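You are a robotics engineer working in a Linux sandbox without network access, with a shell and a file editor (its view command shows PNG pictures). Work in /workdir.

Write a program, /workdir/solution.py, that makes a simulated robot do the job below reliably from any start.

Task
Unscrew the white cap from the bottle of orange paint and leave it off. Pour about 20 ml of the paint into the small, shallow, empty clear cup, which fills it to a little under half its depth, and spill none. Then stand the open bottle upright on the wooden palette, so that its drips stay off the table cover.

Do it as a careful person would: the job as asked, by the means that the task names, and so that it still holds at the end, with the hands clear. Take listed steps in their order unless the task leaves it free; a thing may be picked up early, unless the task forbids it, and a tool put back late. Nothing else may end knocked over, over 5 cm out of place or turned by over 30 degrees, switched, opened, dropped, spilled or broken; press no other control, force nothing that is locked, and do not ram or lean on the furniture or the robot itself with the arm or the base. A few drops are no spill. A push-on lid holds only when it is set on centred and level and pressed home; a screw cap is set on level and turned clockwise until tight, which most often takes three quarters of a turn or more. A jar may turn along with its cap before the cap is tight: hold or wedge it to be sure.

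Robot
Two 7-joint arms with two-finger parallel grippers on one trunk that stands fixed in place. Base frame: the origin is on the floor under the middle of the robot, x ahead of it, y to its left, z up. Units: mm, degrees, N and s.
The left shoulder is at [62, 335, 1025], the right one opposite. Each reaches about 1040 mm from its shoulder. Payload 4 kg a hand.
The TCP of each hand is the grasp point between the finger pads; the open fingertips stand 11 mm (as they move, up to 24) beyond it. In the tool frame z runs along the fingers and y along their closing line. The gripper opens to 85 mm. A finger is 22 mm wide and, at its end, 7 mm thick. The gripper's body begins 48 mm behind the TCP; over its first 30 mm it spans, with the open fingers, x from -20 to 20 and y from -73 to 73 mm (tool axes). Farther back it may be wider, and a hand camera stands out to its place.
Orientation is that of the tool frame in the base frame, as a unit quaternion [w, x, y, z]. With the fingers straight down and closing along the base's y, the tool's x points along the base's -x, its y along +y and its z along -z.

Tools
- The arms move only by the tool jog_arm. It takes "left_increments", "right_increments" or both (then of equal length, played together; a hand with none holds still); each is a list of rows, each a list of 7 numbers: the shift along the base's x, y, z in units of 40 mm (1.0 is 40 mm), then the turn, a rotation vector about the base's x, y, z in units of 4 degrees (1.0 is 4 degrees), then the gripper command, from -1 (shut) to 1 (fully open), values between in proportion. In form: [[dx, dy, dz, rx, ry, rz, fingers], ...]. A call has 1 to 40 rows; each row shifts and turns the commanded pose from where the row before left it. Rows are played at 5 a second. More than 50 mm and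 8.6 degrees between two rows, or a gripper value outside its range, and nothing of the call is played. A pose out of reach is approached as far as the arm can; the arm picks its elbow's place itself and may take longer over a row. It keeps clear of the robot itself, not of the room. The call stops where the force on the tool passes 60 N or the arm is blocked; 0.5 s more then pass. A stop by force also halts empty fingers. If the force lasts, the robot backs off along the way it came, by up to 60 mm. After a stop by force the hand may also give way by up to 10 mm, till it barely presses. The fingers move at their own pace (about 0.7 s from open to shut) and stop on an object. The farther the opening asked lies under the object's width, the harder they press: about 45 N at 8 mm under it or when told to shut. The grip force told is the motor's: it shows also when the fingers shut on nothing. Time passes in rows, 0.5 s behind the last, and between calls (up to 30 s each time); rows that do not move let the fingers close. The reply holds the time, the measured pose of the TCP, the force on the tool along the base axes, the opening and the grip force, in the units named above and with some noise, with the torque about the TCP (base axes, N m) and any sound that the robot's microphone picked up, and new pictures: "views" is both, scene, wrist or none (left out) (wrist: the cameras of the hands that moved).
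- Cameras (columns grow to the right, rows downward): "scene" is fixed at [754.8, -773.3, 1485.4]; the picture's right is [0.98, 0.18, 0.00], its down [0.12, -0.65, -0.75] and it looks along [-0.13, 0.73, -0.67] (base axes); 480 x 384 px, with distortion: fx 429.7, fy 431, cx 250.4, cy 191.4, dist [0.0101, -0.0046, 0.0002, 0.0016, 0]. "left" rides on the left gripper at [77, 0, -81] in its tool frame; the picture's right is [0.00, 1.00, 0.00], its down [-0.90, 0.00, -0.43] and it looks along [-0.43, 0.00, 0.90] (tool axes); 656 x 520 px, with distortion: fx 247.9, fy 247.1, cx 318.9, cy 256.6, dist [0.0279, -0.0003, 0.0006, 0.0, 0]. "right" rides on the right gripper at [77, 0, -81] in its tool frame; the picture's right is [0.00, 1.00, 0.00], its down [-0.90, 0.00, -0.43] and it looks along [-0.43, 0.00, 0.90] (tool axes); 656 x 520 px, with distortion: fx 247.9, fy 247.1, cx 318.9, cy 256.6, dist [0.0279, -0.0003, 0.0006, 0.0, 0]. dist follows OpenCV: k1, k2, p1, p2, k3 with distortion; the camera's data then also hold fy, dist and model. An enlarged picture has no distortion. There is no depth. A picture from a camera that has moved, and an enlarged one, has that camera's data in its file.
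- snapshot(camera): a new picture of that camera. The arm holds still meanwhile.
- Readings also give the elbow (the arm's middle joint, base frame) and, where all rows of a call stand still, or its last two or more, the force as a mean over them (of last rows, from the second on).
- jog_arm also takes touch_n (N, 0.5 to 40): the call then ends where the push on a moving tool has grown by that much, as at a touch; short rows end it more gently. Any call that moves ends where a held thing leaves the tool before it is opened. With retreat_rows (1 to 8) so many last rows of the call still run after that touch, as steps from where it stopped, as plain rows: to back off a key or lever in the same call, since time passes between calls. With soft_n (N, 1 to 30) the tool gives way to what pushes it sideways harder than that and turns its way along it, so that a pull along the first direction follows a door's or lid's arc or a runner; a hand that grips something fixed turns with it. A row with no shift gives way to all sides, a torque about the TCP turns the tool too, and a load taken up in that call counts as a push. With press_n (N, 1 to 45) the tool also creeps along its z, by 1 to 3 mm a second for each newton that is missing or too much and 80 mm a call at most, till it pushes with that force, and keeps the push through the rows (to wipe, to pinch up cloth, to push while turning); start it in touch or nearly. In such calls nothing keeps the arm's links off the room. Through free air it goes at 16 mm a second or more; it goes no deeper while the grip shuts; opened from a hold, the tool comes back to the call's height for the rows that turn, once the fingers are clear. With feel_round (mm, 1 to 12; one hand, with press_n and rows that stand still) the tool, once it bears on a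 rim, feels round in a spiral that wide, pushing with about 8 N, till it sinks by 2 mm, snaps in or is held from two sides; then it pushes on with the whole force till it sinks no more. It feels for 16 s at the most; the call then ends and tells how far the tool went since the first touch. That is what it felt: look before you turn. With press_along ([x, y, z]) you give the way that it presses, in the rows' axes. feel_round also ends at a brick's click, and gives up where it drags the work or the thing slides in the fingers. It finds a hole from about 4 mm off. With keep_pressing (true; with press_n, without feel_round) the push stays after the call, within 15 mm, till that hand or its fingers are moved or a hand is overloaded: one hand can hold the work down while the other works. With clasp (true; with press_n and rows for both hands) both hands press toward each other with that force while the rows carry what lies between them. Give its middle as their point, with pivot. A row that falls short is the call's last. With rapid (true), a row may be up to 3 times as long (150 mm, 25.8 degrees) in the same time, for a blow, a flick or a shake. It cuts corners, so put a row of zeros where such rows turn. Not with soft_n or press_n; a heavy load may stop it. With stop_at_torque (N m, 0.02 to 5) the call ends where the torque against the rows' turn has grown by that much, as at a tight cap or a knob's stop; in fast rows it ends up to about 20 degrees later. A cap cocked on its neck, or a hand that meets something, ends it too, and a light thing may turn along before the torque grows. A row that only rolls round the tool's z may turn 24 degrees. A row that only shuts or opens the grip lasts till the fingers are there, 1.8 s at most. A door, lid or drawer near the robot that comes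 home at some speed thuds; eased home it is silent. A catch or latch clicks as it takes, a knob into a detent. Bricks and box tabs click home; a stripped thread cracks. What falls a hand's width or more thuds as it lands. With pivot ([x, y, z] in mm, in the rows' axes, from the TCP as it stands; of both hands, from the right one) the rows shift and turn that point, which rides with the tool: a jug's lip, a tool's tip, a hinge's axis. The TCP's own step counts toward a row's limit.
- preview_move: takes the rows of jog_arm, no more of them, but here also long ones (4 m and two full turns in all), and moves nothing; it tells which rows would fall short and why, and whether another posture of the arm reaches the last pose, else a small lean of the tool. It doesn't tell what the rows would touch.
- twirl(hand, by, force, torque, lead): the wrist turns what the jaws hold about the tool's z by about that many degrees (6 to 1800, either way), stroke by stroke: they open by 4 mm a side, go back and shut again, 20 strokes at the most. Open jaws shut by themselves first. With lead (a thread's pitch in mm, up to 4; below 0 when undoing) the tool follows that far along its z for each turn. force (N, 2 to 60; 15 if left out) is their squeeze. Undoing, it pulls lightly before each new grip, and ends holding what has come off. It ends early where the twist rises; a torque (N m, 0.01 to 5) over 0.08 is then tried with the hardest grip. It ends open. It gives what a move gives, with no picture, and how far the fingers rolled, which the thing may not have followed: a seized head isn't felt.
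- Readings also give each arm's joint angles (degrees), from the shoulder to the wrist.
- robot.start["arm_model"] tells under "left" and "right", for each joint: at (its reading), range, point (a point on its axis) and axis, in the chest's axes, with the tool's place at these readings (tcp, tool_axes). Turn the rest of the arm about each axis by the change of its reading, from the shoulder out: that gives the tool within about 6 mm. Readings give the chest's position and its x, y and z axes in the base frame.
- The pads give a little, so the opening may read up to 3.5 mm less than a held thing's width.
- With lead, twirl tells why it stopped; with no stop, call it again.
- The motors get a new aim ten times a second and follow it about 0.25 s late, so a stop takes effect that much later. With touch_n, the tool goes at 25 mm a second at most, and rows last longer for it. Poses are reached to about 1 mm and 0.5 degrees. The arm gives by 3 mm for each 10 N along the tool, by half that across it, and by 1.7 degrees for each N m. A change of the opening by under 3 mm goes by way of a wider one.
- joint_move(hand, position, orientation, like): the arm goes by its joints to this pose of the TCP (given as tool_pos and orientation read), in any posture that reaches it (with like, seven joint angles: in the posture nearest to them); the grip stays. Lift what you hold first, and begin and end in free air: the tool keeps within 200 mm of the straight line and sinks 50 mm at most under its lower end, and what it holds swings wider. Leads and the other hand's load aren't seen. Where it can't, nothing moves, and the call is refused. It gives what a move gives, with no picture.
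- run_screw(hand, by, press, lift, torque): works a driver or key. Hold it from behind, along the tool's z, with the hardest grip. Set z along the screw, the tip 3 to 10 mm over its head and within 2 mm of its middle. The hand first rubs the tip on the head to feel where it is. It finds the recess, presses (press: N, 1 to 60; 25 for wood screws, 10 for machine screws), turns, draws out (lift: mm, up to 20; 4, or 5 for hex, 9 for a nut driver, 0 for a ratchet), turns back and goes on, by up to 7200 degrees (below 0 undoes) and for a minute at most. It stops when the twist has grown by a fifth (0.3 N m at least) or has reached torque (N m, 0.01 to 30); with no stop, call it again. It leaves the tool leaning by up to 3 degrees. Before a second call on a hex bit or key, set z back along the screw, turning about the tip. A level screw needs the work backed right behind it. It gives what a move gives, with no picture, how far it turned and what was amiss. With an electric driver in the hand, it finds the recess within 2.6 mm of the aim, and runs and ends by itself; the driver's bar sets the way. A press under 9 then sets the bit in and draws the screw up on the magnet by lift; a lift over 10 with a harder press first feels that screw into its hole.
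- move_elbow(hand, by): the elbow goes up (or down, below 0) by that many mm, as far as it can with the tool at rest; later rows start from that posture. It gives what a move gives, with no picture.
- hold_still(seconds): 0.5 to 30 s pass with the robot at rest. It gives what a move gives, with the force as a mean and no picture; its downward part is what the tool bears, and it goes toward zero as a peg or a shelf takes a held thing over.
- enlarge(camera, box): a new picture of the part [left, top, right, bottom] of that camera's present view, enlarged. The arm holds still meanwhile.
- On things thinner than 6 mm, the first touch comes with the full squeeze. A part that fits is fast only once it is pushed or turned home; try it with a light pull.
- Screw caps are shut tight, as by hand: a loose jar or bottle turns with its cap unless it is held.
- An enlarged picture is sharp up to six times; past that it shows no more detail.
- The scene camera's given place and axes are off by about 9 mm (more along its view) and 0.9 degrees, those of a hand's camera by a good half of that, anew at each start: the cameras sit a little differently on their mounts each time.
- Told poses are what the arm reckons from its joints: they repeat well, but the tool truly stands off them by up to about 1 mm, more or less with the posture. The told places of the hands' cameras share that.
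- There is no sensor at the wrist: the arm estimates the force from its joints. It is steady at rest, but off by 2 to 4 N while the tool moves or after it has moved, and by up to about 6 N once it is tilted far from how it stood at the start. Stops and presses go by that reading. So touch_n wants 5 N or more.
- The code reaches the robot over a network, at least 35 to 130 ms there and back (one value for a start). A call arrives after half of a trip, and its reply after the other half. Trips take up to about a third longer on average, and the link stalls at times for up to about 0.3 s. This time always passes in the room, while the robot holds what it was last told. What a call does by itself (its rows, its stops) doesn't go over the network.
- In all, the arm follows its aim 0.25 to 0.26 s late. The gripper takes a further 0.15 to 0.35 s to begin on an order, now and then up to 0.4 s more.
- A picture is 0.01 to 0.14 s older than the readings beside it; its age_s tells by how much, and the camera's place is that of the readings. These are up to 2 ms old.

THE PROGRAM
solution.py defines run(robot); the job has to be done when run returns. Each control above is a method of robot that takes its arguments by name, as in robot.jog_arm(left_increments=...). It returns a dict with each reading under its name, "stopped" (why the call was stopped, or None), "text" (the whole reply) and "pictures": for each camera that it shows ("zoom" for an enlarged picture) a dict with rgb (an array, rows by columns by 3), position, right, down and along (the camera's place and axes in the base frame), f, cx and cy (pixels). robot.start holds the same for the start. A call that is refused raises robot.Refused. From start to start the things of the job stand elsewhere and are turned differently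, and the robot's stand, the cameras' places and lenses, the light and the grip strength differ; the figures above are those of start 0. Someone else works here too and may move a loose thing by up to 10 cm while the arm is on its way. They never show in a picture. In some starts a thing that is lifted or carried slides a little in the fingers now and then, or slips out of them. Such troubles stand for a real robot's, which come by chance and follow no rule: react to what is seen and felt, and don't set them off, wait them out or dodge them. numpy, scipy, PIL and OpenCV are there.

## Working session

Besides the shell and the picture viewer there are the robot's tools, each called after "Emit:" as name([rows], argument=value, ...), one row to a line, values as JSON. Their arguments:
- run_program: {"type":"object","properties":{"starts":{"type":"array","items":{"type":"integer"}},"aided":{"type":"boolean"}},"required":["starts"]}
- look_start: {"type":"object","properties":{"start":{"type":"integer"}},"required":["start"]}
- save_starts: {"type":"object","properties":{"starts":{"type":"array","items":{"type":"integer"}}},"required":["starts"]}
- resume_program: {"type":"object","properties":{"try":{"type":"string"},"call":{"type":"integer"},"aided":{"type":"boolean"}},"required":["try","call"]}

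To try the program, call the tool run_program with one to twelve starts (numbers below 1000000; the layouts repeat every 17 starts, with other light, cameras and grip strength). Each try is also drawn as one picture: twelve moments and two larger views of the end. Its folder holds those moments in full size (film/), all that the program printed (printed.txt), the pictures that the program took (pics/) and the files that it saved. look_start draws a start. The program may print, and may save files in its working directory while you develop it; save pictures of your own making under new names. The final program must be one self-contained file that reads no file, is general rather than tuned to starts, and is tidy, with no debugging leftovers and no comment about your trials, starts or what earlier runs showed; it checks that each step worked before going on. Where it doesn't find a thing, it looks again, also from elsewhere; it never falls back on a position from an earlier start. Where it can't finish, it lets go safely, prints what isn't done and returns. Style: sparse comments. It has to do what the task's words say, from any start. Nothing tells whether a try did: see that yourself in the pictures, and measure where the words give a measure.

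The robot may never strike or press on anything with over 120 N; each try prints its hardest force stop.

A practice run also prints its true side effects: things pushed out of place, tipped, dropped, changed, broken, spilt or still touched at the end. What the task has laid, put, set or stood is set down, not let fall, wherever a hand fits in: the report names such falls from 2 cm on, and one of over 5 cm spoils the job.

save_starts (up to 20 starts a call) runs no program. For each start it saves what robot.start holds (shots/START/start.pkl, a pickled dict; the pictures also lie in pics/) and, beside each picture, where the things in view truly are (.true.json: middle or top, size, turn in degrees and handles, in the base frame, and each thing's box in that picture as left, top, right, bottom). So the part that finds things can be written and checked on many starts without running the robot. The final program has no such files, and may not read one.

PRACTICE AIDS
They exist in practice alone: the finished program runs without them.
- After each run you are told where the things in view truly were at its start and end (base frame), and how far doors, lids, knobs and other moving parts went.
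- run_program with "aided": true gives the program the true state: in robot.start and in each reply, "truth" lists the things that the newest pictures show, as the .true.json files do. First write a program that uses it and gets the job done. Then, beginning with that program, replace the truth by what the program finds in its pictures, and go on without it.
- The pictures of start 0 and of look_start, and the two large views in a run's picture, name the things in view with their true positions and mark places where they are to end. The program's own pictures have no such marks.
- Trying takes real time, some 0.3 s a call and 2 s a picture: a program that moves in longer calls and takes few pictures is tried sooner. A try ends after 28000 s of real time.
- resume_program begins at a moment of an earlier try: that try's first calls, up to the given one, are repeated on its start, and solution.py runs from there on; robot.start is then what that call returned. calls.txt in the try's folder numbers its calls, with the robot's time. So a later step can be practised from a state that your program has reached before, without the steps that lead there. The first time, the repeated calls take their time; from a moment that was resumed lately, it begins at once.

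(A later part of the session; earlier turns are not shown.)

View /workdir/m.png

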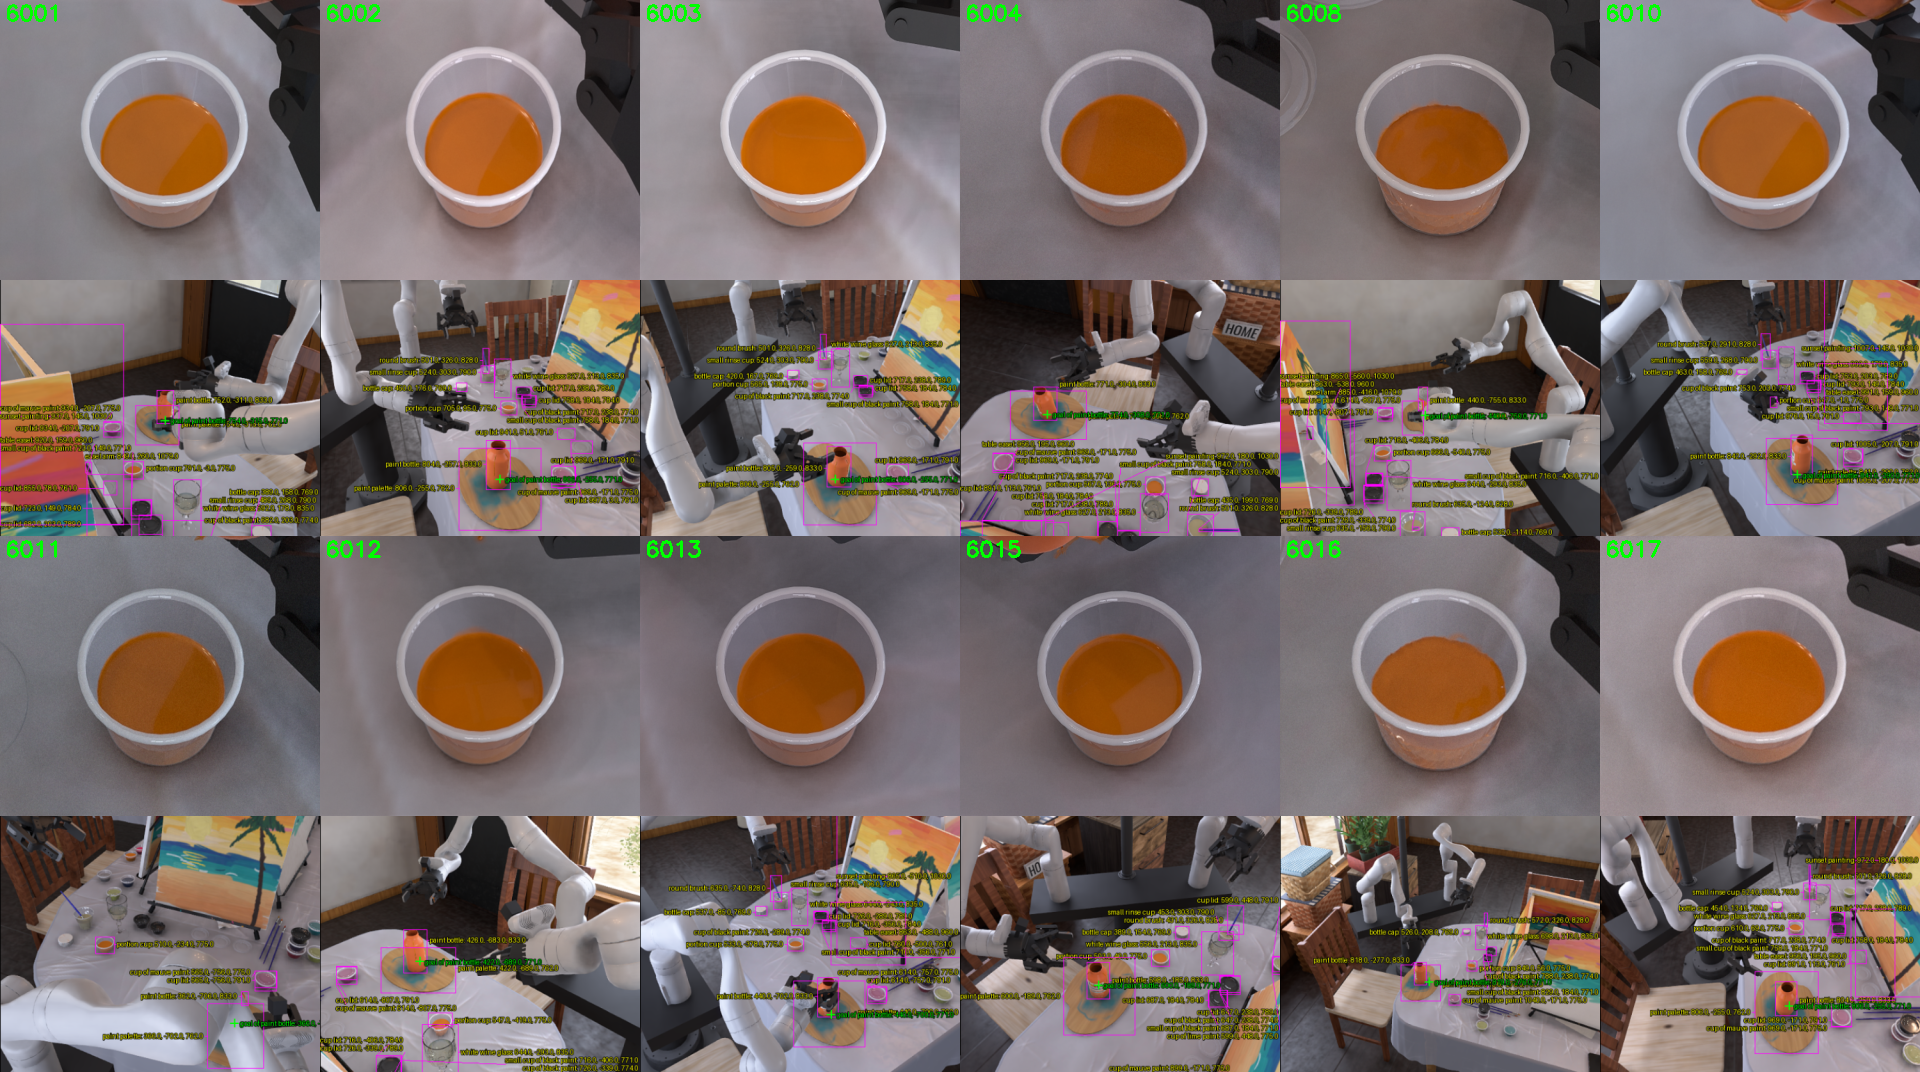

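```bash
cd /workdir && python3 - <<'EOF'
import glob,os,re
def seq(d):
    pics=[os.path.basename(f)[4:-4] for f in sorted(glob.glob(d+'/pics/*.png')) if not os.path.basename(f).startswith('000')]
    calls=[l.split()[-1] for l in open(d+'/calls.txt') if l.strip()]
    n=sum(c in('snapshot','enlarge') for c in calls)
    it=iter(pics)
    return ''.join(next(it,'?')[0].upper() if c in('snapshot','enlarge') else '.' for c in calls), n==len(pics)
for d in sorted(glob.glob('runs/038_*')+glob.glob('runs/027_*')):
    s,ok=seq(d)
    pairs=len(re.findall(r'(?<!S)LR',s))
    log=open(d+'/log.txt').read().count('SLIP') if os.path.exists(d+'/log.txt') else '-'
    print(d,ok,'left-right pairs',pairs,'logged slips',log)
EOF
```

```text
runs/027_start3009 True left-right pairs 4 logged slips 0
runs/027_start4002 True left-right pairs 4 logged slips 0
runs/027_start4006 True left-right pairs 4 logged slips 0
runs/027_start4008 True left-right pairs 6 logged slips 1
runs/027_start4014 True left-right pairs 8 logged slips 2
runs/027_start4026 True left-right pairs 6 logged slips 1
runs/027_start4031 True left-right pairs 4 logged slips 0
runs/027_start4040 True left-right pairs 4 logged slips 0
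runs/027_start4041 True left-right pairs 4 logged slips 0
runs/027_start4046 True left-right pairs 4 logged slips 0
runs/027_start4050 True left-right pairs 6 logged slips 1
runs/027_start4057 True left-right pairs 4 logged slips 0
runs/038_start6001 True left-right pairs 4 logged slips -
runs/038_start6002 True left-right pairs 4 logged slips -
runs/038_start6003 True left-right pairs 6 logged slips -
runs/038_start6004 True left-right pairs 4 logged slips -
runs/038_start6008 True left-right pairs 6 logged slips -
runs/038_start6010 True left-right pairs 4 logged slips -
runs/038_start6011 True left-right pairs 4 logged slips -
runs/038_start6012 True left-right pairs 4 logged slips -
runs/038_start6013 True left-right pairs 6 logged slips -
runs/038_start6015 True left-right pairs 4 logged slips -
runs/038_start6016 True left-right pairs 4 logged slips -
runs/038_start6017 True left-right pairs 4 logged slips -
```

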